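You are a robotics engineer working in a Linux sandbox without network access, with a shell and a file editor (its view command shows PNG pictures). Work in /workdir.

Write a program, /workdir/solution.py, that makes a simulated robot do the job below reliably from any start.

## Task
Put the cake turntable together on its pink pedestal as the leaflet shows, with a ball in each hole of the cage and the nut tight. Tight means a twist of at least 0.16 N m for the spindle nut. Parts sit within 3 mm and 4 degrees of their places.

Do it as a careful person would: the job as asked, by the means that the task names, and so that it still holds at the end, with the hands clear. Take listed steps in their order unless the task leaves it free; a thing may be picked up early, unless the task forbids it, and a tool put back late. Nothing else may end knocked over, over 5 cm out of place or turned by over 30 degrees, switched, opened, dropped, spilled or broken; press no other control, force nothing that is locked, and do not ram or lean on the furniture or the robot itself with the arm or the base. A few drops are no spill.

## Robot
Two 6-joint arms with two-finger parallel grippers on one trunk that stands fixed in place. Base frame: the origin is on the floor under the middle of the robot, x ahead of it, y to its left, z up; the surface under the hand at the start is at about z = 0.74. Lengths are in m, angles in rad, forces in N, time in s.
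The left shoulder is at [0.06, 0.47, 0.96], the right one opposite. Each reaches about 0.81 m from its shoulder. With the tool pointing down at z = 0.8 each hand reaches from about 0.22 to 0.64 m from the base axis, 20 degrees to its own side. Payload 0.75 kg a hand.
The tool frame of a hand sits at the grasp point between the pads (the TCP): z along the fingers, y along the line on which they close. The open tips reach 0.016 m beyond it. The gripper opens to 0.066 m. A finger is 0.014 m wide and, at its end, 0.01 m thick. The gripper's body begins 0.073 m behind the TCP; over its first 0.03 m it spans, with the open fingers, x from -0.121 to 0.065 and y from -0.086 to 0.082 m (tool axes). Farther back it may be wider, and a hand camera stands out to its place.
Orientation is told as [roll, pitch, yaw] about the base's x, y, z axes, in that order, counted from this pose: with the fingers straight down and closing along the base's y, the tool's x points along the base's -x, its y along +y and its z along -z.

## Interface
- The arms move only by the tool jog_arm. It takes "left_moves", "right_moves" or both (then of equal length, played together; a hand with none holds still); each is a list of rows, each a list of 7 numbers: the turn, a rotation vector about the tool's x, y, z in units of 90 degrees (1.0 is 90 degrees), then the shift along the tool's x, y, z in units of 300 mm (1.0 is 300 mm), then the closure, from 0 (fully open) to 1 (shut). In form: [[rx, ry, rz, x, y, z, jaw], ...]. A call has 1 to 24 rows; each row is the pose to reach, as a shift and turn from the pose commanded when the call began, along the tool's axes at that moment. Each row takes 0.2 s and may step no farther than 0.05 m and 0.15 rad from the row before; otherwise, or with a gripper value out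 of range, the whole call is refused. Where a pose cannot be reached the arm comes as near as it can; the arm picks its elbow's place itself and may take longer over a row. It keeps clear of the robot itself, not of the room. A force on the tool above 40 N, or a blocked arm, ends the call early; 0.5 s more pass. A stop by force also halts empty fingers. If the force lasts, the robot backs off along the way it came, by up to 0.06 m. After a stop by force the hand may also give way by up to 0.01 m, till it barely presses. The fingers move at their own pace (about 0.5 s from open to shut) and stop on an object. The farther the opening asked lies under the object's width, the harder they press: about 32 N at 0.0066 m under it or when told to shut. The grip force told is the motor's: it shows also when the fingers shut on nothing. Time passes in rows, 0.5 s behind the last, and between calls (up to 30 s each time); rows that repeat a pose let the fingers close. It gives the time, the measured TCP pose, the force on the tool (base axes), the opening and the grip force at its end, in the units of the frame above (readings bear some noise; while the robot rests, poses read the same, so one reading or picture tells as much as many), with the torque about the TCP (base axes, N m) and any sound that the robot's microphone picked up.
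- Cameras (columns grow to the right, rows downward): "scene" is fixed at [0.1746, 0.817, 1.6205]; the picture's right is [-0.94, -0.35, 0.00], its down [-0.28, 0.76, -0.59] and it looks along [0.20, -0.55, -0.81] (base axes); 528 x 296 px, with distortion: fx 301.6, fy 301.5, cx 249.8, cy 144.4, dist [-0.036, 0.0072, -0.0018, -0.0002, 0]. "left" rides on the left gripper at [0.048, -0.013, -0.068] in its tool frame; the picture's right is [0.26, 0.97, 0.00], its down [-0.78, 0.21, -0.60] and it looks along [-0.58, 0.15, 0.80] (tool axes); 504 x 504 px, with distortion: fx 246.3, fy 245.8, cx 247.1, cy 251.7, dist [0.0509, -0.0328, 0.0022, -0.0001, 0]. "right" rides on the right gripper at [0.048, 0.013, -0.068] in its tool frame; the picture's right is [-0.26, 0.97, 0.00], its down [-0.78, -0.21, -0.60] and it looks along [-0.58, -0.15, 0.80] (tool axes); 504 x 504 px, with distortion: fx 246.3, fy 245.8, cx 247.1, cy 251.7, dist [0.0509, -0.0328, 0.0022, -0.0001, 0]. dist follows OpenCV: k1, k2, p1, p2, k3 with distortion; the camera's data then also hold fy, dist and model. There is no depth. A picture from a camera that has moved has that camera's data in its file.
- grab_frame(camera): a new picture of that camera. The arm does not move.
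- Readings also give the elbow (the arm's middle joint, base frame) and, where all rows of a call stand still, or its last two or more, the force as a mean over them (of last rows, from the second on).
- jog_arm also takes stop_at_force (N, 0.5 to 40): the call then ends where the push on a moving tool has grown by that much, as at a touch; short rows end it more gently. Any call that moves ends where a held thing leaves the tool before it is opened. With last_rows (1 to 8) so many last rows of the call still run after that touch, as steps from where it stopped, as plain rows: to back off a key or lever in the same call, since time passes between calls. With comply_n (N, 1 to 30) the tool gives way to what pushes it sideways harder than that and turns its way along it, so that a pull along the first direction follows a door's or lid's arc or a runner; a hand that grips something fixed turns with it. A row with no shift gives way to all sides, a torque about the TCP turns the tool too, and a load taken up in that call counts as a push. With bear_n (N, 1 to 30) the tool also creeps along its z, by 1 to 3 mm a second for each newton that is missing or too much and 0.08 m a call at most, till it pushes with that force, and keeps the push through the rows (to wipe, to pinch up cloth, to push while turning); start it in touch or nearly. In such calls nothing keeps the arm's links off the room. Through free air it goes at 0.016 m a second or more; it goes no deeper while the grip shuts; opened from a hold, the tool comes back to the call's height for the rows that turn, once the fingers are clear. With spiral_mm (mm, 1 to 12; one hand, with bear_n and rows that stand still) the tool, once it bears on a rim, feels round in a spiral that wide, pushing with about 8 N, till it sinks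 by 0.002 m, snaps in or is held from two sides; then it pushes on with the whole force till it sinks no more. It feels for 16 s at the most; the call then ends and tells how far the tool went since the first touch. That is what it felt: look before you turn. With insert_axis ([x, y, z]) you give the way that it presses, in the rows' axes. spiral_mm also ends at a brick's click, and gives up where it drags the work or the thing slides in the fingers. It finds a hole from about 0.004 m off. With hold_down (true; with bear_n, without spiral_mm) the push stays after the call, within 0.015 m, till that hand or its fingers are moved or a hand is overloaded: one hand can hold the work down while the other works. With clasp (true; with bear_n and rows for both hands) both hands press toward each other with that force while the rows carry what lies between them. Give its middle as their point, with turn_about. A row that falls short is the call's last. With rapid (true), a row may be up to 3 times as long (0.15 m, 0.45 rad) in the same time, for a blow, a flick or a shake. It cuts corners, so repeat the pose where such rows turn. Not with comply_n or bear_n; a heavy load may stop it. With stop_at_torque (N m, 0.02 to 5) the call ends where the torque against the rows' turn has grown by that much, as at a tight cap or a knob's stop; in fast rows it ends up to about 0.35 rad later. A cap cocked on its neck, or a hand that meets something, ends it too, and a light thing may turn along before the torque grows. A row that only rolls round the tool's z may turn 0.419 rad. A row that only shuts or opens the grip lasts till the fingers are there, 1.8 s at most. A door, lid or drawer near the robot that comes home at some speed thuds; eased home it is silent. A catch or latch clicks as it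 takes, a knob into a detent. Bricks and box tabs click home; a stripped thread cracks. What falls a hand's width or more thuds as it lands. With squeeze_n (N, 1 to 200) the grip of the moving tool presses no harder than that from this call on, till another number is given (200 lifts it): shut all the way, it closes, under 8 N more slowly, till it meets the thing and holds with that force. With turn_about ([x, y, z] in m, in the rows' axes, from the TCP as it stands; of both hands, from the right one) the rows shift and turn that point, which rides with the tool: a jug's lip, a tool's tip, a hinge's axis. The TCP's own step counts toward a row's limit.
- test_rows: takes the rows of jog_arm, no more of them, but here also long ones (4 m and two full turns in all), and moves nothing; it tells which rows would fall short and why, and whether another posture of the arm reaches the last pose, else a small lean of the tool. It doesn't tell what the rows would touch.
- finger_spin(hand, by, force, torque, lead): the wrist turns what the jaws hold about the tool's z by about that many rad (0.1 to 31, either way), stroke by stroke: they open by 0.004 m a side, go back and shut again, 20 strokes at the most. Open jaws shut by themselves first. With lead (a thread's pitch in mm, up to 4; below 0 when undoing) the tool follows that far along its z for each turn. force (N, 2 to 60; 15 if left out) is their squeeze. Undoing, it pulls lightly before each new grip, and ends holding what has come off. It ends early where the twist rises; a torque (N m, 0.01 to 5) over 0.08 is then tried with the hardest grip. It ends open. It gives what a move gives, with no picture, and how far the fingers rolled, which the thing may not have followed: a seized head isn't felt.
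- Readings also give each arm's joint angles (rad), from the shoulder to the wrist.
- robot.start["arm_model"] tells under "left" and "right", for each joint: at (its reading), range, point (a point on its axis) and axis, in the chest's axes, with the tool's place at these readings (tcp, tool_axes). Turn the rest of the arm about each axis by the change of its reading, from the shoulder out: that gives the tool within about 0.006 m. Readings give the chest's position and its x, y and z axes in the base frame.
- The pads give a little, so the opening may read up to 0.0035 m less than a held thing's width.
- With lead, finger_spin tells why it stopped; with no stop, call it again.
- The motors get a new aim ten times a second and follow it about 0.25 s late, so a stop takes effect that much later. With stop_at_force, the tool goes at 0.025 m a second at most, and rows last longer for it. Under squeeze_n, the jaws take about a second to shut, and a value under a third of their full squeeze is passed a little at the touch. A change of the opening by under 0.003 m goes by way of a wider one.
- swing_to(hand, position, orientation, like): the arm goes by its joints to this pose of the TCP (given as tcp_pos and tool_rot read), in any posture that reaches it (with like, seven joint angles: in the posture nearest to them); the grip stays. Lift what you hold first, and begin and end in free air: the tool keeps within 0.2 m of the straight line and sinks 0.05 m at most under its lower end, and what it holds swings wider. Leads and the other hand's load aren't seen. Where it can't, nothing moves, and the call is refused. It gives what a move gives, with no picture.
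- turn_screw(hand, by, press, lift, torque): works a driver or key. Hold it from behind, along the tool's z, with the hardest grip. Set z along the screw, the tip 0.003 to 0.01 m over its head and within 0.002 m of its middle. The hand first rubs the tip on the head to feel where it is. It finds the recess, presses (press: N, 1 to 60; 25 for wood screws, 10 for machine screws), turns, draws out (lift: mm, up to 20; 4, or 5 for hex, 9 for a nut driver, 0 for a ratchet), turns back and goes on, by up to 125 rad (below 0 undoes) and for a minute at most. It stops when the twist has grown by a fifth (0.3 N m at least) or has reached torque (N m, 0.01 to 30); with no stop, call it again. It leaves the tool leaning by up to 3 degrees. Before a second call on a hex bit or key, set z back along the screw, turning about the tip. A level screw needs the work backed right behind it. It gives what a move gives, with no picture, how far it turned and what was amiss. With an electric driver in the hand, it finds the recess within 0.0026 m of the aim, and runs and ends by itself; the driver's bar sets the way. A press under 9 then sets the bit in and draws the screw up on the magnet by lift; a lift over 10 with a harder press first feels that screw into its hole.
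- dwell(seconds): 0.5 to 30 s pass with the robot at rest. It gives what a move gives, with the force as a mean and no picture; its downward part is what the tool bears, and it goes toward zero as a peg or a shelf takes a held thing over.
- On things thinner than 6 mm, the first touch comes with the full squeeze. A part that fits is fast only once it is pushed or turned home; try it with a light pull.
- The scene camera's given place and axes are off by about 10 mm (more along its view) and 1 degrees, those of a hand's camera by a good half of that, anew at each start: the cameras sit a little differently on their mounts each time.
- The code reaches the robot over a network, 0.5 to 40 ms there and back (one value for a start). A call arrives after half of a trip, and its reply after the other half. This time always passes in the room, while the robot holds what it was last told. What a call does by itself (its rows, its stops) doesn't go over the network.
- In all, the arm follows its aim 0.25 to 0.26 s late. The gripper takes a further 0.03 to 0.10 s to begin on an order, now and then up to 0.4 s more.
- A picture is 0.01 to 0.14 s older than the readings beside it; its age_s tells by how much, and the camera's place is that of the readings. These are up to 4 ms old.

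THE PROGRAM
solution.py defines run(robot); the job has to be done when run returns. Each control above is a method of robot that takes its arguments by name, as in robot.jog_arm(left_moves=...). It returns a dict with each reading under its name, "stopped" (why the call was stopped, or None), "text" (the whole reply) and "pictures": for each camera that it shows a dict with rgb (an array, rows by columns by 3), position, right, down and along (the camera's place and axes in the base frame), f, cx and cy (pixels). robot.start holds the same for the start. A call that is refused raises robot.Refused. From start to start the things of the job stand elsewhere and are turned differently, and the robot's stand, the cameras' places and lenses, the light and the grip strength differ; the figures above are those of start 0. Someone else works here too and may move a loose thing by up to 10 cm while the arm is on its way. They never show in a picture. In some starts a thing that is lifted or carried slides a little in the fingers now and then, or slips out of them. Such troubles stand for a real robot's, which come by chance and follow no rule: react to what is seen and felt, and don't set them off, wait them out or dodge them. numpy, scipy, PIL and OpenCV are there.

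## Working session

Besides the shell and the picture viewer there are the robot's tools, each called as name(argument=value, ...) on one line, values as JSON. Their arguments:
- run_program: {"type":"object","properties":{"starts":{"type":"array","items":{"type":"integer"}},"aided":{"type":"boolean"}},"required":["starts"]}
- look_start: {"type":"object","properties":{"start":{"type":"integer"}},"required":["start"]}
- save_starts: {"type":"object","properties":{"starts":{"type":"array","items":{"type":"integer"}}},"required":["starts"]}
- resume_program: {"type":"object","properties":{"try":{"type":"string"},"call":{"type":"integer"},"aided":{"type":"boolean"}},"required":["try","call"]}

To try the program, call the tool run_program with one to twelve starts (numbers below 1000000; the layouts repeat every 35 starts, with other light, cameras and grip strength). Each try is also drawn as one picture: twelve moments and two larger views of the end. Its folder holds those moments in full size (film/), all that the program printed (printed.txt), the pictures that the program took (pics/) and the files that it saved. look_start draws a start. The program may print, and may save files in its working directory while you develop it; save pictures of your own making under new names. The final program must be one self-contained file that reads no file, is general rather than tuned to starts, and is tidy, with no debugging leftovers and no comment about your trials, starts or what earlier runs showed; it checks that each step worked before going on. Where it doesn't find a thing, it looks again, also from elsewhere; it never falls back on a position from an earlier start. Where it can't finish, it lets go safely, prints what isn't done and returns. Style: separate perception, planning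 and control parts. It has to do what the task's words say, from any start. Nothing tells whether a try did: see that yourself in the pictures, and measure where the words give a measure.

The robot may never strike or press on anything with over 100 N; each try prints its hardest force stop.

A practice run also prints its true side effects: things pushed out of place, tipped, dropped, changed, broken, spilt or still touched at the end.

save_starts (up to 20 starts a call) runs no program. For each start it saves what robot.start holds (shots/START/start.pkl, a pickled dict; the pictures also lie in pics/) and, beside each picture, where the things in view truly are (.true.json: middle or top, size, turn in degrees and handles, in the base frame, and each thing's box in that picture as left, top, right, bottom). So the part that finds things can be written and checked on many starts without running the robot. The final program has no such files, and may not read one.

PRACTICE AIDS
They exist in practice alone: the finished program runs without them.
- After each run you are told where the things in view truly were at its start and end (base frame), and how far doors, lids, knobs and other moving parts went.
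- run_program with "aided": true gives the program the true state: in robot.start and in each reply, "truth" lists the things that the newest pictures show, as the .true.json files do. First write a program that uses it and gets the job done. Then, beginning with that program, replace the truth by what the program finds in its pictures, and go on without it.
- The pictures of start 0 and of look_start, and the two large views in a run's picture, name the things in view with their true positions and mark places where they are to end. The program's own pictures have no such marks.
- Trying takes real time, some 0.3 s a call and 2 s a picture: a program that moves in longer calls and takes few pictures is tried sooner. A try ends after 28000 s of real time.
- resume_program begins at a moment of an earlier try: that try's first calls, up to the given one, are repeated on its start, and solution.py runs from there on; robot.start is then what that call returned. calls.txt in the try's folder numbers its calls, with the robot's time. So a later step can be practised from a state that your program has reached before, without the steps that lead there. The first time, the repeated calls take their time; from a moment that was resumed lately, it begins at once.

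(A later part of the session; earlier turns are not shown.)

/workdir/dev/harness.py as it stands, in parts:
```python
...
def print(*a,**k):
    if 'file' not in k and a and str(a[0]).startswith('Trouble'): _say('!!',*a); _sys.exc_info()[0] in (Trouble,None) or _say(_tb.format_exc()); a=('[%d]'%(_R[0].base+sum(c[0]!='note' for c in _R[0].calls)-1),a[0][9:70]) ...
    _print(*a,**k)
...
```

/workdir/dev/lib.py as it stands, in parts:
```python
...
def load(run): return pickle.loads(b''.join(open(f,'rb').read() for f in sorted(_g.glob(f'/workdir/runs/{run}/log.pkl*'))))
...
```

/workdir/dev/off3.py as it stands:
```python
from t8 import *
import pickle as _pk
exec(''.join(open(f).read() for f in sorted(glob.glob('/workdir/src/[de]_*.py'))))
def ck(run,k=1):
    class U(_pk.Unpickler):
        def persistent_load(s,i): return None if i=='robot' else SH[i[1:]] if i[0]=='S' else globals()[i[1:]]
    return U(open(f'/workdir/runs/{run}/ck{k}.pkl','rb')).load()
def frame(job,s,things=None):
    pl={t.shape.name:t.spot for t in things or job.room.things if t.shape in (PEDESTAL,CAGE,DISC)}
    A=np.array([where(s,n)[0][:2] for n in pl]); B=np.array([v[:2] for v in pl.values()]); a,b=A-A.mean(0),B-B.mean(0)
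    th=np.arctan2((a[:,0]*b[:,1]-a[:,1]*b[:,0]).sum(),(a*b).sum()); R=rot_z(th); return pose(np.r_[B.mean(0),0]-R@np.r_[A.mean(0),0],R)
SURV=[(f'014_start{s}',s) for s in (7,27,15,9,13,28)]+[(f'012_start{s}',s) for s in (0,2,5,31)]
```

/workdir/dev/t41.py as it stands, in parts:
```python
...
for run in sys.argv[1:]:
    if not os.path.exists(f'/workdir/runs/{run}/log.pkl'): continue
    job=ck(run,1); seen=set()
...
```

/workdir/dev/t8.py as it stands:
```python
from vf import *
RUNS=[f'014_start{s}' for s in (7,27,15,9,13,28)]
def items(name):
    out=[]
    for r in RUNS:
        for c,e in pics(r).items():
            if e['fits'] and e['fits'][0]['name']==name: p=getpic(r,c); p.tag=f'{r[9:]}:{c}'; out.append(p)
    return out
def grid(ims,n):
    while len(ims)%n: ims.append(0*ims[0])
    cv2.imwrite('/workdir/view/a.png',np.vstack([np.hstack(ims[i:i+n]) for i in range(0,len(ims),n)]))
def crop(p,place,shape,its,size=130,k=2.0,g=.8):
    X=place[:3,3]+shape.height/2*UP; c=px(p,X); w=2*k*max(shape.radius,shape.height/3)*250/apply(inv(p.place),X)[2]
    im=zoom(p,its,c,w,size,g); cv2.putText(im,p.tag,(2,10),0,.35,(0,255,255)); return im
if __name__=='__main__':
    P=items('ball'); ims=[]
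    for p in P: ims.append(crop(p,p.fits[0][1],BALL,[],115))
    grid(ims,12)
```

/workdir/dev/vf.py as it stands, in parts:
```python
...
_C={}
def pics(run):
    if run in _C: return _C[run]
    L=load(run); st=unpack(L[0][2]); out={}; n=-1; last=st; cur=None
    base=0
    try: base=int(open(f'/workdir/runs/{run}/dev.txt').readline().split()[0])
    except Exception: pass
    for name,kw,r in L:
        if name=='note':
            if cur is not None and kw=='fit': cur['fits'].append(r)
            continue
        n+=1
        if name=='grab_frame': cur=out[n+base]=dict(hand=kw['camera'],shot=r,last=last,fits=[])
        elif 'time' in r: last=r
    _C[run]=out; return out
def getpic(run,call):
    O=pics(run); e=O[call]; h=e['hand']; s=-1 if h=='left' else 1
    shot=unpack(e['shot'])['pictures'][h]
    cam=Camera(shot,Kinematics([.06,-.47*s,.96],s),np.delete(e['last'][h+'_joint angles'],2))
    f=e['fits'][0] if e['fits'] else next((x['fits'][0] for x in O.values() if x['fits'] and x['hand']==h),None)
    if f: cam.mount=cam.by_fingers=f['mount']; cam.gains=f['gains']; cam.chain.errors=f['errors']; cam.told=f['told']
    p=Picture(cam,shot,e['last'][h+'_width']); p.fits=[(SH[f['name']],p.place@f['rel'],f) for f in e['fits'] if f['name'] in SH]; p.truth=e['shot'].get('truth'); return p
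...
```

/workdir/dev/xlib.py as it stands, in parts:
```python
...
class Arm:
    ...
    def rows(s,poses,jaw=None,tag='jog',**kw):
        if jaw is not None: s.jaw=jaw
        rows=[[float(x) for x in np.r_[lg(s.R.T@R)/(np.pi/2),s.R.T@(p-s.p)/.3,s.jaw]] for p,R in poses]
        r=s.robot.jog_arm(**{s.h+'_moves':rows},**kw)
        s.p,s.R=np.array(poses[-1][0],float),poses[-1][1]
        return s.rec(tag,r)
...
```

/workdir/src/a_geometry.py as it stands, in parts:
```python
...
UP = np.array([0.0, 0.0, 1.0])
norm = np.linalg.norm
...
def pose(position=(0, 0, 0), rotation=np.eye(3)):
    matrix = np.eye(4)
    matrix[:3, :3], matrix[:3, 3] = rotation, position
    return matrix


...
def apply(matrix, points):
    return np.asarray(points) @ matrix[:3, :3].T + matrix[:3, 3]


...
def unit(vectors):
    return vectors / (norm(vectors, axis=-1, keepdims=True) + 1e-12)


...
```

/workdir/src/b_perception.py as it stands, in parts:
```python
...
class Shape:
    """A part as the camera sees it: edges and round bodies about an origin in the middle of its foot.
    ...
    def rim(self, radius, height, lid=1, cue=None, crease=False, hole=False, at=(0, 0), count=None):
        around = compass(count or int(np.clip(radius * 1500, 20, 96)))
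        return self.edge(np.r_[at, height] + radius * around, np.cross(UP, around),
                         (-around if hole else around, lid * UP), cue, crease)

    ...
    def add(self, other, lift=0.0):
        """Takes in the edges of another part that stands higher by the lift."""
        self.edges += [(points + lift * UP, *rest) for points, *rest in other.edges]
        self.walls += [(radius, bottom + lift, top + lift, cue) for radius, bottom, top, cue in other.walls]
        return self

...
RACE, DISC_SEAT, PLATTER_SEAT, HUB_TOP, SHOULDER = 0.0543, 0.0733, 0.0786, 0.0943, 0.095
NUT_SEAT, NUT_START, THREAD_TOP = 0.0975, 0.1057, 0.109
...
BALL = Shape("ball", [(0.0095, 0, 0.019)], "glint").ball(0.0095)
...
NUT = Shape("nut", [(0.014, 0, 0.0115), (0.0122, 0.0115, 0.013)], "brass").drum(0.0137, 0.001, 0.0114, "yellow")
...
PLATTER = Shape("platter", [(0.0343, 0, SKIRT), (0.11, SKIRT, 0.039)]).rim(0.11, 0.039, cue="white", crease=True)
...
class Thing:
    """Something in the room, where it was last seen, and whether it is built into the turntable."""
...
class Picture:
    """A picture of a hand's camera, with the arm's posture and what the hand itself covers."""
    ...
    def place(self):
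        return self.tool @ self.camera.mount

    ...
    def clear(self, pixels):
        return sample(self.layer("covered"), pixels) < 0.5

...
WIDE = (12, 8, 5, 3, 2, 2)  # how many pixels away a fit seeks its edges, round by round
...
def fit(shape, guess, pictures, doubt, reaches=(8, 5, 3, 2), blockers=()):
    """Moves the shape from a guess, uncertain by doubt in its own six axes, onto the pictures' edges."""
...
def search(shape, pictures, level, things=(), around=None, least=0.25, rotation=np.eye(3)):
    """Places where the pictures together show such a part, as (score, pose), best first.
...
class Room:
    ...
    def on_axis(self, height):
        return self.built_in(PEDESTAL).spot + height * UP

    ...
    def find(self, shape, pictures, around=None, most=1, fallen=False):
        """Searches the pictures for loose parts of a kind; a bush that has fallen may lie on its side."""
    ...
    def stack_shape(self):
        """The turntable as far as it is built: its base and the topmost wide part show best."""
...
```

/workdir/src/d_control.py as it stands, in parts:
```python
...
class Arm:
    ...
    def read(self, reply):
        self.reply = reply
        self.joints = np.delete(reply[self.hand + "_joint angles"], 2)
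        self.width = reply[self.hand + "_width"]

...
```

View /workdir/view/a.png

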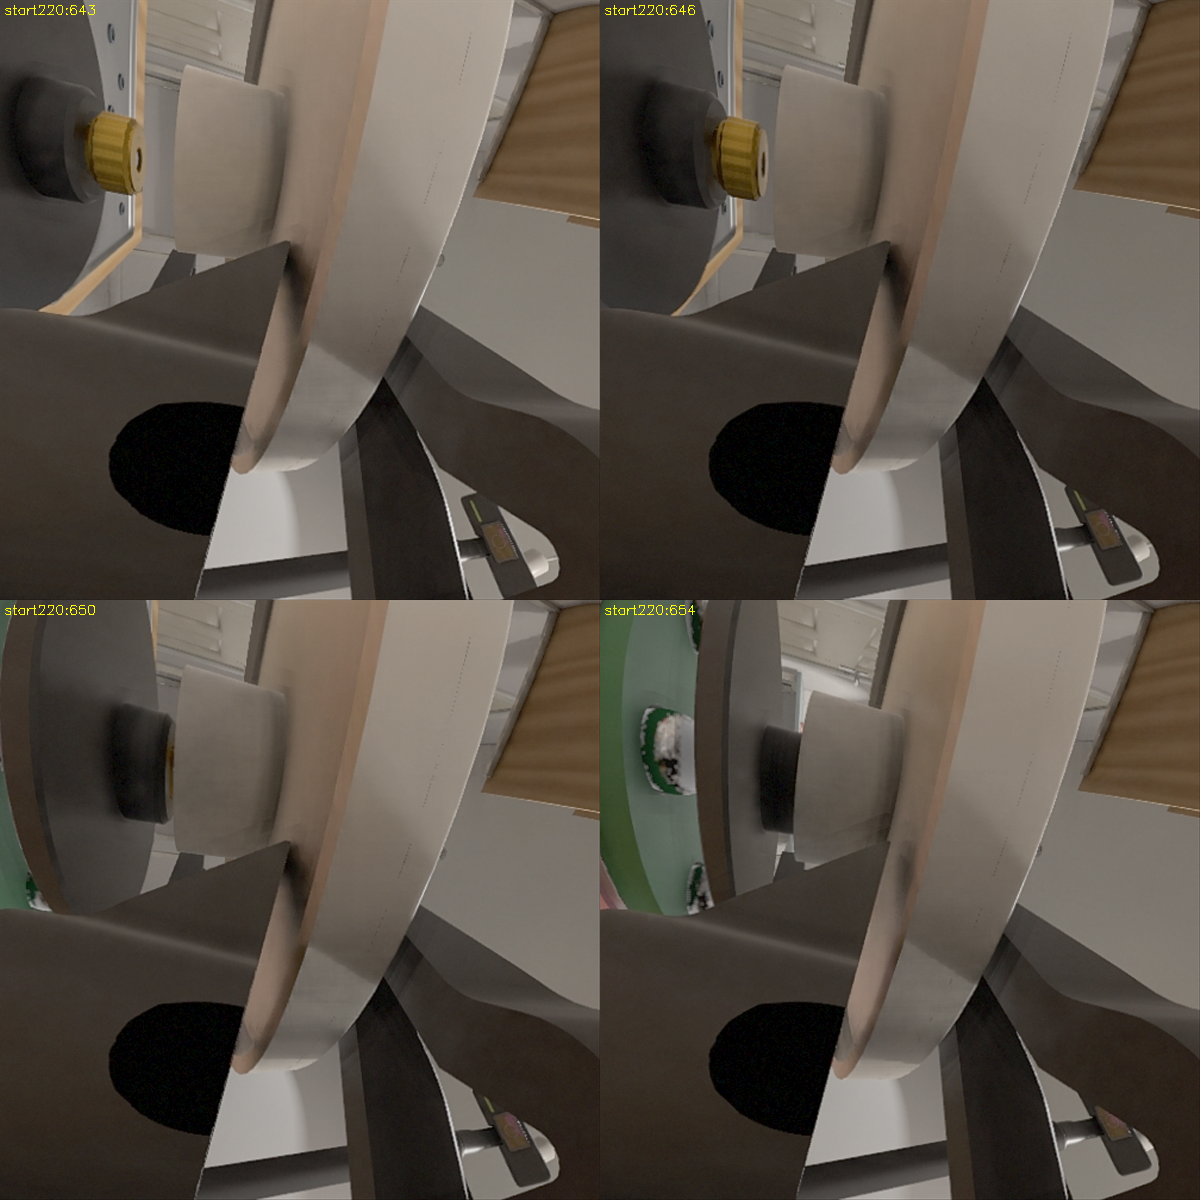

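```bash
cd /workdir/dev && export OMP_NUM_THREADS=1 OPENBLAS_NUM_THREADS=1 && cat > t60.py <<'EOF'
# collect the pictures of lay_platter
from off3 import *
import vf, re, os
out={}
for d in sorted(glob.glob('/workdir/runs/0[23][0-9]_start*')):
    run=os.path.basename(d)
    if run<'029' or not os.path.exists(d+'/ck14.pkl') or not os.path.exists(d+'/log.pkl'): continue
    txt=open(d+'/dev.txt').read(); i=txt.find('STEP 14')
    if i<0: continue
    lines=txt[i:].split('\n'); rows=[]
    for l in lines:
        if '!!' in l: break
        m=re.match(r'(\d+)\s+held platter (\[.*?\]) (\[.*?\]) at (\[.*?\]) (\[.*?\])',l)
        if m: rows.append((int(m[1]),*[np.array(eval(m[k]))/1e3 for k in (2,3,4,5)]))
    try: job=ck(run,14)
    except Exception as e: print(run,e); continue
    recs=[]
    for call,hp,hz,at,tl in rows[1:]:
        p=vf.getpic(run,call); recs.append(dict(call=call,raw=p.raw,joints=p.joints,width=p.width,at=at,tilt=tl,hp=hp,hz=hz))
    vf._C.clear()
    out[run]=recs; print(run,[r['call'] for r in recs],flush=True)
_pk.dump(out,open('/tmp/lay.pkl','wb'))
EOF
sed -i 's/^import pickle as _pk/import pickle as _pk/' off3.py; sed -i '2i import pickle as _pk' t60.py; time python3 t60.py
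```

```text
029_start140 [610, 613, 617, 621]
029_start155 [690, 693, 697, 701]
029_start158 [703, 706, 710, 714]
029_start159 [578, 581, 585, 589]
029_start163 [672, 675, 679, 683]
029_start165 [778, 781, 785, 789]
029_start167 [637, 640, 644, 648]
029_start168 [578, 581, 585, 589]
029_start169 [661, 664, 668, 672]
031_start171 [637, 640, 644, 648]
031_start172 [649, 652, 656, 660]
031_start174 [633, 636, 640, 644]
031_start191 []
031_start192 [620, 623, 627, 631]
031_start199 [708, 711, 715, 719]
034_start176 []
035_start210 [617, 620, 624, 628]
035_start211 [585, 588, 592, 596]
035_start212 [600, 603, 607, 611]
035_start213 [603, 606, 610, 614]
035_start214 [649, 652, 656, 660]
035_start215 [633, 636, 640, 644]
035_start216 [610, 613, 617, 621]
035_start218 [652, 655, 659, 663]
035_start220 [643, 646, 650, 654]
035_start221 [634, 637, 641, 645]
real	0m35.413s
user	0m4.175s
sys	0m26.167s
```

```bash
cd /workdir/dev && export OMP_NUM_THREADS=1 OPENBLAS_NUM_THREADS=1 && cat > t61.py <<'EOF'
from off3 import *
import pickle as _pk, copy
D=_pk.load(open('/tmp/lay.pkl','rb'))
def pic(cam,r):
    p=Picture.__new__(Picture); p.camera,p.raw,p.width,p.joints=cam,r['raw'],r['width'],r['joints']; return p
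def blocker(r):
    z=np.r_[r['tilt'],np.sqrt(1-r['tilt']@r['tilt'])]; R=Rotation.from_rotvec(np.cross(UP,z)).as_matrix(); return Thing(PLATTER,pose(r['at'],R))
def variants(room):
    a=room.stack_shape()
    b=room.stack_shape().add(NUT,NUT_SEAT)
    c=room.stack_shape().add(NUT,NUT_SEAT).add(Shape('h').rim(0.064,0.0053,crease=True),DISC_SEAT)
    c.walls.append((0.02,DISC_SEAT+.0053,HUB_TOP-.003,None))
    return dict(now=a,nut=b,all=c)
if __name__=='__main__':
  for run,recs in D.items():
    if len(recs)<4: continue
    job=ck(run,14); room=job.room; cam=job.hands.left.camera; ax=room.on_axis(0)
    P=[pic(cam,r) for r in recs]; d=unit((ax-P[0].place[:3,3])*[1,1,0]); B=np.array([d,np.cross(UP,d),UP])
    s=f'{run[-8:]} seat {np.round(B@(recs[3]["at"]-room.on_axis(PLATTER_SEAT))*1e3,1)} pre {np.round(B@(recs[2]["at"]-ax)*1e3,1)[:2]} tilt {norm(recs[3]["tilt"]):.3f}'
    for name,shape in variants(room).items():
        s+='\n   '+name
        for p,r in zip(P,recs):
            f=fit(shape,pose(ax),[p],[0.003, 0.003, 0.0015, 0.01, 0.01, 1e-4],WIDE,[t for t in room.things if not t.fitted and t.shape is not PLATTER or t.shape is BALL]+[blocker(r)])
            o=B@(apply(f.place,HUB_TOP*UP)-HUB_TOP*UP-ax)*1e3
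            s+=' | %5.1f %5.1f %5.1f n%3d %.2f'%(*o,f.count,f.share)
    print(s)
EOF
time python3 t61.py
```

```text
start140 seat [-1.2 -0.3  1.2] pre [-0.6 -0.1] tilt 0.029
   now |  -1.1  -2.6  -1.1 n 16 0.94 |  -0.9  -3.0  -1.1 n 13 1.00 |  -0.7  -1.6  -1.0 n 13 0.57 |   0.0   0.0   0.0 n  0 0.00
   nut |  -2.3  -0.8  -1.0 n 40 0.62 |  -1.5  -0.9  -1.5 n 43 0.70 |  -0.7  -1.6  -1.0 n 13 0.57 |   0.0   0.0   0.0 n  0 0.00
   all |  -1.3  -0.9  -1.4 n 66 0.72 |  -0.7  -1.0  -1.6 n 66 0.79 |  -0.2  -1.3  -1.6 n 42 0.72 |  -0.1   1.1  -1.3 n 14 0.52
start155 seat [ 0.9 -0.2  1. ] pre [1.1 2.3] tilt 0.055
   now |  -0.7   1.3  -0.7 n 18 0.95 |   1.0  -0.6  -0.3 n 18 0.69 |   0.6   0.7  -0.9 n 37 0.86 |   0.2  -0.6  -0.6 n 17 0.85
   nut |  -1.7   0.7  -0.4 n 53 0.80 |   0.3   1.0  -1.3 n 49 0.68 |   0.6   0.7  -0.9 n 37 0.86 |   0.2  -0.6  -0.6 n 17 0.85
   all |  -1.6   0.8  -0.5 n 71 0.85 |   1.3   0.8  -1.4 n 70 0.72 |   0.6   0.5  -0.9 n 64 0.77 |  -2.3  -0.2  -0.2 n 20 0.54
start158 seat [-0.4 -0.7  4.8] pre [ 0.5 -0.4] tilt 0.009
   now |  -3.5   0.6  -1.1 n 12 0.41 |  -2.5  -1.7  -2.6 n  8 0.26 |   2.7  -0.7  -0.5 n 11 0.23 |   1.4   0.5   0.5 n 12 0.40
   nut |  -2.7  -1.2  -4.7 n 45 0.62 |  -0.7  -1.0  -4.7 n 53 0.74 |   2.7  -0.7  -0.5 n 11 0.23 |   1.4   0.5   0.5 n 12 0.40
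   all |  -1.7  -1.2  -4.9 n 62 0.63 |  -0.0  -1.0  -4.8 n 84 0.82 |   0.5  -1.1  -4.3 n 58 0.64 |   2.1   0.4   0.3 n 18 0.28
start159 seat [-0.5  0.1 -1. ] pre [ 0.7 -2.3] tilt 0.005
   now |  -0.4  -0.7  -2.1 n 26 0.96 |   0.4  -0.3  -1.9 n 23 0.88 |  -1.4  -0.2  -1.9 n 29 0.94 |  -1.2   0.5  -1.9 n 18 0.82
   nut |  -1.6  -0.4  -2.7 n 40 0.54 |  -2.6  -0.3  -2.2 n 53 0.73 |  -1.4  -0.2  -1.9 n 29 0.94 |  -1.2   0.5  -1.9 n 18 0.82
   all |  -2.9  -0.4  -1.9 n 77 0.73 |  -2.5  -0.3  -2.1 n 82 0.81 |  -0.5  -1.0  -2.1 n 59 0.79 |  -0.6  -0.4  -1.6 n 31 0.69
start163 seat [-1.  -2.5  2.6] pre [-1.3 -0.7] tilt 0.098
   now |   1.3  -1.7  -1.0 n 26 0.70 |  -1.2  -1.2  -1.2 n 36 0.78 |  -0.7  -2.0  -1.2 n 30 0.56 |  -0.4  -2.0  -1.3 n 23 0.48
   nut |  -3.2  -1.5  -0.9 n 65 0.77 |   0.5  -1.9  -2.1 n 42 0.46 |  -0.7  -2.0  -1.2 n 30 0.56 |  -0.4  -2.0  -1.3 n 23 0.48
   all |  -1.4  -1.5  -1.2 n 87 0.73 |   1.2  -1.9  -1.1 n 95 0.67 |   1.6  -2.1  -1.0 n 81 0.69 |   1.6  -2.3  -1.1 n 69 0.66
start165 seat [-2.1 -0.  -1.1] pre [-2.8 -1.1] tilt 0.042
   now |  -1.9  -0.3  -2.6 n 26 0.93 |  -0.9   0.0  -1.2 n 11 0.41 |  -1.2   0.5  -2.4 n 16 0.64 |   1.9   0.9   1.4 n  6 0.40
   nut |   0.7  -0.7  -3.6 n 45 0.64 |  -1.4  -0.6  -2.6 n 34 0.72 |  -1.2   0.5  -2.4 n 16 0.64 |   1.9   0.9   1.4 n  6 0.40
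   all |  -0.3  -0.1  -3.5 n 59 0.60 |  -1.1  -0.5  -2.7 n 52 0.72 |   0.8  -0.2  -2.5 n 46 0.77 |   0.3  -0.6  -2.3 n 17 0.59
start167 seat [-1.7  1.6 -1.3] pre [-1.6  0.9] tilt 0.009
   now |  -1.7   1.4  -2.0 n 25 1.00 |  -1.5   1.2  -2.1 n 22 0.96 |  -1.4   1.1  -1.8 n 30 0.83 |  -1.7   1.0  -1.6 n 21 0.84
   nut |  -1.2   0.8  -2.7 n 47 0.65 |  -1.4   0.8  -2.1 n 43 0.84 |  -1.4   1.1  -1.8 n 30 0.83 |  -1.7   1.0  -1.6 n 21 0.84
   all |  -1.5   0.9  -2.4 n 69 0.67 |  -2.1   0.9  -2.0 n 72 0.90 |  -0.2   0.5  -2.1 n 58 0.71 |  -0.5   0.8  -1.6 n 33 0.65
start168 seat [-2.1 -1.3 -0.6] pre [-1.9 -1.5] tilt 0.056
   now |  -0.6  -1.5  -2.0 n 27 0.82 |  -0.5   0.4   0.3 n 11 0.33 |  -0.4  -1.2  -2.5 n 23 0.68 |   1.4   0.9   1.2 n 13 0.52
   nut |  -3.5  -1.6  -1.7 n 57 0.75 |  -1.0  -1.6   0.3 n 15 0.31 |  -0.4  -1.2  -2.5 n 23 0.68 |   1.4   0.9   1.2 n 13 0.52
   all |  -2.7  -1.6  -2.0 n 77 0.71 |   0.1  -1.8  -2.4 n 52 0.62 |   0.7  -1.8  -2.2 n 58 0.72 |   0.1  -1.2  -2.5 n 29 0.58
start169 seat [-1.7  2.8  1.3] pre [-0.1  1.1] tilt 0.007
   now |   0.4   1.4  -0.2 n 21 0.78 |   1.3   1.6   0.6 n 14 0.52 |  -0.8   3.0   0.1 n 21 0.84 |  -1.3   2.5   0.7 n 14 0.82
   nut |   0.6   2.7  -1.1 n 46 0.67 |   0.8   2.1  -0.4 n 32 0.67 |  -0.8   3.0   0.1 n 21 0.84 |  -1.3   2.5   0.7 n 14 0.82
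   all |   0.1   2.7  -0.5 n 53 0.56 |   1.5   2.3  -0.4 n 54 0.72 |  -0.2   2.9  -0.1 n 46 0.74 |  -1.3   0.6   0.9 n 25 0.68
start171 seat [-1.7 -1.4 -0.2] pre [ 2.1 -1.8] tilt 0.023
   now |  -0.6  -0.8  -1.5 n 27 0.93 |   0.7   0.6  -1.6 n 22 0.71 |   4.9  -1.4  -1.3 n 26 0.81 |  -1.9  -0.8  -1.4 n 17 0.94
   nut |  -3.5  -1.2  -1.2 n 44 0.62 |  -3.7  -1.5  -1.6 n 43 0.69 |   4.9  -1.4  -1.3 n 26 0.81 |  -1.9  -0.8  -1.4 n 17 0.94
   all |  -1.2  -1.0  -2.1 n 72 0.72 |  -1.9  -1.3  -2.0 n 67 0.74 |  -1.7  -1.3  -1.7 n 50 0.81 |  -0.4  -0.6  -1.7 n 26 0.72
start172 seat [0.5 1.  1.7] pre [ 1.5 -0.7] tilt 0.073
   now |  -0.3   0.7  -1.2 n 29 0.91 |  -0.4  -1.0  -0.2 n 22 0.63 |  -0.1   0.4  -1.0 n 34 0.94 |   0.3   0.7  -0.8 n 24 0.89
   nut |  -1.9   0.8  -0.6 n 56 0.73 |  -1.2   0.7  -1.4 n 57 0.74 |  -0.1   0.4  -1.0 n 34 0.94 |   0.3   0.7  -0.8 n 24 0.89
   all |  -0.2   0.7  -1.1 n 84 0.77 |  -0.1   0.6  -1.5 n 84 0.77 |   0.4   0.5  -0.7 n 67 0.80 |  -0.3   2.1  -0.7 n 29 0.53
start174 seat [-1.5 -2.   1.1] pre [-0.4 -2.6] tilt 0.052
   now |  -1.9  -0.5  -1.7 n 28 0.90 |   0.2  -0.4  -1.5 n 35 0.85 |  -0.1  -0.3  -1.3 n 41 0.89 |   0.2  -0.7  -1.2 n 36 0.77
   nut |  -2.3  -1.3  -1.6 n 51 0.65 |   3.1  -0.7  -2.2 n 45 0.50 |  -0.1  -0.3  -1.3 n 41 0.89 |   0.2  -0.7  -1.2 n 36 0.77
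   all |   0.3  -0.7  -2.0 n 75 0.68 |   1.0  -0.4  -1.3 n 88 0.67 |   0.9  -0.7  -1.1 n 81 0.82 |  -3.5   0.2  -1.0 n 67 0.81
start192 seat [ 2.   2.4 11.1] pre [2.  2.7] tilt 0.012
   now |   1.9   3.0   0.7 n 27 0.90 |   1.9   3.3   1.1 n 22 0.81 |  -0.4   0.7   1.1 n 12 0.75 |  -0.3   1.5   1.0 n 18 1.00
   nut |  -0.9   1.4   1.1 n 43 0.55 |  -0.8   1.5   0.8 n 32 0.73 |  -0.4   0.7   1.1 n 12 0.75 |  -0.3   1.5   1.0 n 18 1.00
   all |  -0.8   1.5   0.9 n 72 0.67 |  -0.8   1.5   1.0 n 53 0.77 |  -1.4   1.8   1.0 n 43 0.86 |  -2.7   0.9   1.8 n 19 0.53
start199 seat [ 1.2 -2.4  0.7] pre [ 1.6 -2.2] tilt 0.059
   now |  -0.1   1.0  -0.5 n 19 0.61 |   0.3  -2.0  -1.2 n 26 0.76 |  -3.1   0.2  -0.5 n 21 0.42 |  -2.0   0.7  -0.7 n 18 0.58
   nut |  -1.6  -1.2  -1.6 n 66 0.84 |   2.2  -1.5  -2.4 n 70 0.84 |  -3.1   0.2  -0.5 n 21 0.42 |  -2.0   0.7  -0.7 n 18 0.58
   all |  -1.1  -1.3  -1.7 n 92 0.84 |   0.8  -1.6  -2.3 n 96 0.82 |   1.5  -1.8  -1.4 n 47 0.46 |  -5.0   1.7  -0.4 n 38 0.66
start210 seat [-0.2 -0.1 -0.4] pre [0.7 0.3] tilt 0.035
   now |   1.1   1.3  -1.8 n 25 0.83 |   3.1   2.1  -0.1 n 15 0.37 |   2.1  -0.9   0.7 n 10 0.27 |  -4.5   1.1  -0.8 n 15 0.60
   nut |  -3.1  -0.9  -1.7 n 60 0.76 |   1.8  -0.9  -0.0 n 20 0.23 |   2.1  -0.9   0.7 n 10 0.27 |  -4.5   1.1  -0.8 n 15 0.60
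   all |  -2.3  -0.8  -2.0 n 89 0.81 |   0.3  -1.0  -2.5 n 81 0.64 |  -0.6  -1.1  -2.1 n 54 0.67 |  -6.8   1.2  -0.5 n 27 0.59
start211 seat [-1.9 -0.7 -0.2] pre [-0.2 -0.4] tilt 0.054
   now |  -2.3  -1.2  -2.3 n 19 1.00 |   0.2  -1.1  -2.4 n 20 0.95 |   5.6  -1.4  -2.2 n 26 0.87 |   1.8  -0.2   1.1 n 12 0.67
   nut |  -2.5  -1.0  -1.7 n 37 0.55 |  -3.8  -1.0  -2.2 n 49 0.72 |   5.6  -1.4  -2.2 n 26 0.87 |   1.8  -0.2   1.1 n 12 0.67
   all |  -2.7  -1.0  -2.5 n 64 0.67 |  -2.7  -1.1  -2.5 n 74 0.80 |   0.2  -1.6  -2.5 n 48 0.87 |  -1.7  -0.2  -2.2 n 20 0.62
start212 seat [-1.7 -1.2 -2.9] pre [-0.6 -0.3] tilt 0.033
   now |  -1.5  -0.5  -2.0 n 29 0.97 |  -1.3  -0.3  -2.0 n 33 0.85 |  -1.5  -0.1  -1.8 n 39 0.91 |  -1.2   0.3  -1.7 n 34 0.81
   nut |  -2.7  -0.1  -1.9 n 67 0.87 |   1.0  -0.9  -2.7 n 66 0.75 |  -1.5  -0.1  -1.8 n 39 0.91 |  -1.2   0.3  -1.7 n 34 0.81
   all |  -1.4  -0.1  -2.1 n 98 0.90 |   2.4  -0.4  -2.7 n 94 0.66 |  -0.5  -0.4  -1.6 n 80 0.82 |  -5.1   0.7  -1.5 n 60 0.83
start213 seat [-1.3  0.6 -1.1] pre [-3.4  1.1] tilt 0.005
   now |  -0.2  -0.4  -2.4 n 28 0.93 |   0.1  -1.0  -2.0 n 25 0.76 |  -1.5  -0.4  -2.1 n 30 0.79 |  -1.5   0.4  -1.9 n 24 0.86
   nut |  -4.7   0.1  -1.8 n 60 0.77 |  -2.4  -0.3  -2.4 n 57 0.73 |  -1.5  -0.4  -2.1 n 30 0.79 |  -1.5   0.4  -1.9 n 24 0.86
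   all |  -4.0   0.0  -2.0 n 94 0.86 |  -2.2  -0.4  -2.4 n 86 0.75 |  -1.1  -0.5  -2.2 n 55 0.62 |  -4.9   0.2  -1.4 n 34 0.63
start214 seat [-1.2 -1.4 -0.9] pre [-0.8 -0.7] tilt 0.013
   now |  -1.8  -1.8  -1.7 n 19 1.00 |  -1.1   0.1  -1.5 n 13 0.65 |   5.0  -1.5  -1.6 n 17 0.68 |  -0.2   1.2   2.3 n 12 0.80
   nut |  -3.2  -1.8  -1.9 n 36 0.97 |  -3.0  -2.0  -2.4 n 45 0.96 |   5.0  -1.5  -1.6 n 17 0.68 |  -0.2   1.2   2.3 n 12 0.80
   all |  -3.3  -1.8  -1.8 n 58 0.88 |  -2.8  -2.1  -2.4 n 59 0.86 |  -0.2  -1.1  -2.5 n 40 0.68 |  -0.5   0.0  -2.1 n 14 0.50
start215 seat [-0.3 -0.6 -1.5] pre [ 0.2 -0.6] tilt 0.032
   now |  -1.2  -0.7  -3.0 n 29 0.97 |  -1.8   0.1  -2.8 n 24 0.86 |  -1.1   0.1  -2.9 n 22 0.79 |  -0.0  -0.4  -2.4 n 18 0.90
   nut |  -4.9  -1.2  -1.9 n 54 0.70 |  -2.7  -1.0  -2.7 n 41 0.87 |  -1.1   0.1  -2.9 n 22 0.79 |  -0.0  -0.4  -2.4 n 18 0.90
   all |  -0.4  -0.9  -3.9 n 71 0.66 |  -0.7  -0.7  -3.2 n 60 0.80 |  -0.6  -0.7  -3.0 n 50 0.74 |  -0.7  -2.8  -2.2 n 26 0.62
start216 seat [-2.4  0.7 -0. ] pre [-2.6  0.4] tilt 0.024
   now |  -2.0   1.4  -1.6 n 21 0.88 |   0.7  -1.1  -0.6 n 14 0.54 |  -1.1   1.0  -1.2 n 27 1.00 |  -0.4   1.0  -1.0 n 14 0.82
   nut |  -2.1   1.1  -1.9 n 34 0.47 |  -3.0   1.3  -1.2 n 45 0.71 |  -1.1   1.0  -1.2 n 27 1.00 |  -0.4   1.0  -1.0 n 14 0.82
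   all |  -2.3   1.3  -1.7 n 62 0.62 |  -1.1   0.6  -1.5 n 63 0.71 |  -0.8   0.9  -1.3 n 53 0.82 |   1.0  -0.1  -0.8 n 21 0.62
start218 seat [1.5 1.6 8.6] pre [1.  1.3] tilt 0.025
   now |   0.7   1.9  -0.6 n 24 0.86 |   1.1   1.9  -0.5 n 22 0.85 |  -1.2   0.8  -0.5 n 18 0.82 |  -1.1   1.4  -0.7 n 18 1.00
   nut |  -2.8   0.4  -0.6 n 44 0.59 |  -2.4   0.6  -0.6 n 32 0.76 |  -1.2   0.8  -0.5 n 18 0.82 |  -1.1   1.4  -0.7 n 18 1.00
   all |  -1.3   0.4  -0.8 n 65 0.62 |  -1.3   0.6  -0.8 n 51 0.76 |  -1.1   1.2  -0.5 n 39 0.64 |   0.1   1.1  -0.7 n 28 0.68
start220 seat [ 4.1  1.3 15.8] pre [3.9 2.5] tilt 0.101
   now |   0.5   0.4   0.3 n 26 0.93 |   1.7   2.0   0.5 n 22 0.79 |  -1.9  -0.4   0.5 n 22 1.00 |  -2.2   0.1   0.5 n 26 0.81
   nut |  -2.8   0.2   0.6 n 53 0.68 |  -2.9   0.1   0.4 n 61 0.86 |  -1.9  -0.4   0.5 n 22 1.00 |  -2.2   0.1   0.5 n 26 0.81
   all |  -2.2   0.3   0.4 n 80 0.73 |  -2.2   0.1   0.2 n 85 0.84 |  -0.2  -0.4   0.4 n 52 0.81 |   0.4   0.1   0.4 n 55 0.75
start221 seat [-0.5  2.5  9.4] pre [1.3 0.5] tilt 0.064
   now |  -0.7   2.3  -0.7 n 21 1.00 |   1.3   1.5  -0.4 n 23 0.92 |  -2.2   1.5  -0.5 n 28 0.90 |  -2.9   1.6  -0.5 n 27 0.84
   nut |  -4.3   1.8   0.0 n 45 0.65 |  -2.7   1.7  -0.5 n 29 0.66 |  -2.2   1.5  -0.5 n 28 0.90 |  -2.9   1.6  -0.5 n 27 0.84
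   all |  -3.6   1.8  -0.2 n 74 0.74 |   0.4   1.3  -1.0 n 60 0.81 |  -1.1   1.4  -0.8 n 52 0.72 |  -4.3   1.4  -0.2 n 40 0.62
real	0m27.607s
user	0m25.279s
sys	0m1.494s
```

```bash
cd /workdir && python3 - <<'EOF'
import glob,re,os
for d in sorted(glob.glob('runs/0[23][0-9]_start*')):
    if d<'runs/029' or not os.path.exists(d+'/dev.txt'): continue
    t=open(d+'/dev.txt').read(); i=t.find('STEP 14')
    if i<0: continue
    L=t[i:].split('\n'); H=[k for k,l in enumerate(L) if 'held platter' in l]
    if len(H)<5: continue
    print(d[-8:],[re.search(r'miss (\[.*?\])',l)[1] for l in L[H[3]+1:H[4]+2] if 'move' in l], re.findall(r'w (\S+)',L[H[4]+1]))
EOF
grep -n '!!' runs/035_start219/dev.txt | cut -c1-200; grep -n "STEP 2" -A75 runs/035_start219/dev.txt | cut -c1-170 | sed -n 18,76p
```

```text
start140 ['[0.3, -0.2, 0.1]', '[-0.0, -0.2, 0.6]', '[0.3, 0.4, 1.0]', '[0.9, 0.6, 3.6]'] ['13.7']
start155 ['[1.5, 0.4, -1.7]', '[0.7, -1.3, -1.7]', '[0.9, -1.0, -0.5]', '[0.2, -3.0, 1.8]'] ['13.5']
start158 ['[-0.5, -0.4, 0.3]', '[-0.1, -0.6, 1.3]', '[0.5, 1.3, 3.2]', '[0.8, 1.8, 3.3]'] ['13.4']
start159 ['[-0.5, 0.1, -0.6]', '[-0.0, 1.0, -0.6]', '[1.5, 1.2, 0.9]', '[1.5, 1.6, 2.5]'] ['13.8']
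start163 ['[0.2, -0.5, -2.0]', '[-0.8, -0.8, -1.1]', '[-0.5, -0.5, 1.8]', '[0.3, -0.4, 3.9]'] ['13.5']
start165 ['[-0.2, -0.1, -0.2]', '[0.0, -0.7, -1.5]', '[1.0, -0.6, 0.7]', '[0.7, -0.8, 2.0]'] ['13.7']
start167 ['[0.5, -0.6, 0.3]', '[-0.5, -1.2, -0.7]', '[0.9, 0.0, 0.5]', '[0.6, -0.1, 1.9]'] ['13.4']
start168 ['[0.9, 0.7, 0.1]', '[-0.1, -0.5, -2.2]', '[0.1, 0.0, 2.8]', '[0.8, 1.5, 2.2]'] ['13.8']
start169 ['[1.1, 0.9, -0.0]', '[0.8, 1.5, -0.9]', '[1.1, 1.8, 2.1]', '[0.8, 0.7, 3.3]'] ['13.5']
start171 ['[-0.8, 0.1, -0.2]', '[0.8, 2.5, -0.7]', '[0.6, 2.6, 0.8]', '[1.1, 3.3, 3.0]'] ['13.9']
start172 ['[1.5, -0.2, 2.0]', '[0.2, 0.9, -0.5]', '[0.5, 1.5, 0.6]', '[-0.4, 0.8, 3.2]'] ['13.4']
start174 ['[0.5, 0.0, -0.2]', '[0.2, 0.0, 0.9]', '[1.2, 0.0, 1.9]', '[0.1, -0.8, 2.7]'] ['13.8']
31:50 !! Trouble: the left arm stopped short (stopped in row 8 (left hand): the held thing left the tool; the commanded pose is now the measured one).
48:71 !! Trouble: the pedestal is not where it was.
65:91 !! Trouble: the fingers met something beside the bush.
76:101 !! Trouble: the fingers met something beside the bush.
87:111 !! Trouble: the fingers met something beside the bush.
98:121 !! Trouble: the fingers met something beside the bush.
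109:131 !! Trouble: the fingers met something beside the bush.
117:138 !! Trouble: the fingers met something beside the bush.
38-63   l move [417.9, 375.5, 791.3] lean 0.70 miss [-1.6, -0.1, -1.6] w 40.0 
39-64   fit bush [410.0, 345.0, 748.9] moved [-0.4, -0.9, 0.3] tilt [242.9, 970.1] 0.86 43
40-65   l move [417.5, 374.7, 769.0] lean 0.70 miss [1.8, 0.3, -0.3] w 40.0 
41-66   l move [417.5, 374.7, 757.6] lean 0.70 miss [0.5, -0.4, 0.3] w 40.0 
42-67   l jaw 0 w 16.5 33.0 
43-68   l move [417.5, 374.7, 797.6] lean 0.70 miss [-3.2, -1.1, 0.2] w 16.5 
44-70   l move [475.8, 270.8, 909.6] lean 0.87 miss [-0.3, 0.2, 0.9] w 16.5 
45-71   fit bush [467.9, 266.8, 879.5] moved [-0.5, -0.0, -0.1] tilt [29.7, 8.6] 0.818 18
46-71   held bush [-17.4, 0.2, 26.9] [746.2, -4.1, -665.7] at [467.9, 266.8, 879.5] [29.7, 8.6]
47-71   fit turntable [467.3, 265.1, 740.0] moved [-0.8, -1.3, -0.1] tilt [0.2, 0.2] 0.033 2
48-71 !! Trouble: the pedestal is not where it was.
49-73   l move [417.5, 374.7, 797.6] lean 0.70 miss [1.0, 0.2, -1.4] w 16.5 
50-74   l move [417.5, 374.7, 757.6] lean 0.70 miss [0.8, 0.8, 0.2] w 16.5 
51-75   l jaw 0.04 w 39.7 0.0 
52-76   l move [417.5, 374.7, 797.6] lean 0.70 miss [-0.9, -0.3, -0.1] w 39.7 
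53-77   l move [470.9, 296.7, 947.3] lean 0.18 miss [0.6, 0.3, -0.4] w 39.7 
54-79   l move [468.1, 266.4, 950.0] lean 0.00 miss [-1.1, 0.8, -0.1] w 39.7 
55-81   l move [445.6, 246.0, 947.3] lean 0.18 miss [0.0, 0.4, 0.9] w 39.7 
56-83   l move [412.5, 354.8, 821.0] lean 0.84 miss [1.5, -2.3, 0.3] w 39.7 
57-84   fit bush [409.5, 344.7, 748.3] moved [-0.6, -0.3, -0.6] tilt [249.7, 968.3] 0.94 47
58-85   l move [412.0, 354.4, 790.4] lean 0.84 miss [1.2, -0.9, 0.4] w 39.7 
59-86   fit bush [409.5, 344.8, 748.5] moved [0.0, 0.1, 0.2] tilt [251.0, 968.0] 0.88 44
60-87   l move [412.0, 354.5, 767.9] lean 0.84 miss [0.4, -1.2, -1.0] w 39.7 
61-88   l move [412.0, 354.5, 756.6] lean 0.84 miss [0.4, -2.2, 4.1] w 39.7 
62-89   l move [412.0, 354.5, 772.6] lean 0.84 miss [-2.3, 1.7, -2.9] w 39.7 
63-90   l move [412.0, 354.5, 762.6] lean 0.84 miss [-0.8, -0.3, 1.1] w 39.7 
64-91   l move [412.0, 354.5, 756.6] lean 0.84 miss [1.1, -1.9, 4.4] w 39.7 
65-91 !! Trouble: the fingers met something beside the bush.
66-92   l move [412.0, 354.5, 796.6] lean 0.84 miss [-1.5, 0.1, 0.7] w 39.7 
67-93   l move [412.0, 354.5, 820.6] lean 0.84 miss [0.1, -1.0, 0.8] w 39.7 
68-94   fit bush [409.8, 344.8, 748.2] moved [0.3, -0.0, -0.2] tilt [250.0, 968.2] 0.9 45
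69-95   l move [412.3, 354.5, 790.3] lean 0.84 miss [1.3, -1.0, 0.2] w 39.7 
70-96   fit bush [409.6, 344.7, 748.5] moved [-0.2, -0.0, 0.3] tilt [250.0, 968.2] 0.84 42
71-97   l move [412.1, 354.4, 768.0] lean 0.84 miss [-0.0, 0.1, 0.1] w 39.7 
72-98   l move [412.1, 354.4, 756.6] lean 0.84 miss [1.2, -2.4, 4.7] w 39.7 
73-99   l move [412.1, 354.4, 772.6] lean 0.84 miss [-1.1, 1.8, -3.0] w 39.7 
74-100   l move [412.1, 354.4, 762.6] lean 0.84 miss [1.9, -0.3, 0.5] w 39.7 
75-101   l move [412.1, 354.4, 756.6] lean 0.84 miss [2.2, -1.4, 4.3] w 39.7 
76-101 !! Trouble: the fingers met something beside the bush.
77-102   l move [412.1, 354.4, 796.6] lean 0.84 miss [-0.5, 0.6, -0.8] w 39.7 
78-103   l move [412.1, 354.4, 820.6] lean 0.84 miss [-0.6, 1.3, -0.3] w 39.7 
79-104   fit bush [409.7, 344.5, 748.2] moved [0.1, -0.2, -0.4] tilt [249.4, 968.4] 0.92 46
80-105   l move [412.2, 354.2, 790.3] lean 0.84 miss [0.5, -0.6, -0.5] w 39.7 
81-106   fit bush [409.9, 344.7, 748.7] moved [0.3, 0.2, 0.5] tilt [249.9, 968.3] 0.9 45
82-107   l move [412.4, 354.4, 768.1] lean 0.84 miss [0.4, -0.3, 0.2] w 39.7 
83-108   l move [412.4, 354.4, 756.8] lean 0.84 miss [0.8, -2.1, 3.9] w 39.7 
84-109   l move [412.4, 354.4, 772.8] lean 0.84 miss [-2.3, 1.9, -2.1] w 39.7 
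85-110   l move [412.4, 354.4, 762.8] lean 0.84 miss [1.0, -1.9, 0.4] w 39.7 
86-111   l move [412.4, 354.4, 756.8] lean 0.84 miss [2.0, -1.8, 5.0] w 39.7 
87-111 !! Trouble: the fingers met something beside the bush.
88-112   l move [412.4, 354.4, 796.8] lean 0.84 miss [-0.5, 0.0, 0.1] w 39.7 
89-113   l move [412.4, 354.4, 820.8] lean 0.84 miss [-0.8, 1.0, 1.1] w 39.7 
90-114   fit bush [409.7, 344.6, 748.6] moved [-0.2, -0.0, -0.1] tilt [250.1, 968.2] 0.96 48
91-115   l move [412.2, 354.3, 790.7] lean 0.84 miss [0.6, -0.6, 0.6] w 39.7 
92-116   fit bush [409.4, 343.9, 748.9] moved [-0.3, -0.7, 0.4] tilt [248.1, 968.7] 0.86 43
93-117   l move [411.9, 353.6, 768.4] lean 0.84 miss [-0.1, 0.3, -1.0] w 39.7 
94-118   l move [411.9, 353.6, 757.0] lean 0.84 miss [1.4, -1.8, 4.4] w 39.7 
95-119   l move [411.9, 353.6, 773.0] lean 0.84 miss [-1.4, 0.7, -2.6] w 39.7 
96-120   l move [411.9, 353.6, 763.0] lean 0.84 miss [1.1, -1.4, -0.1] w 39.7 Traceback (most recent call last):
  File "<stdin>", line 8, in <module>
TypeError: 'NoneType' object is not subscriptable
```

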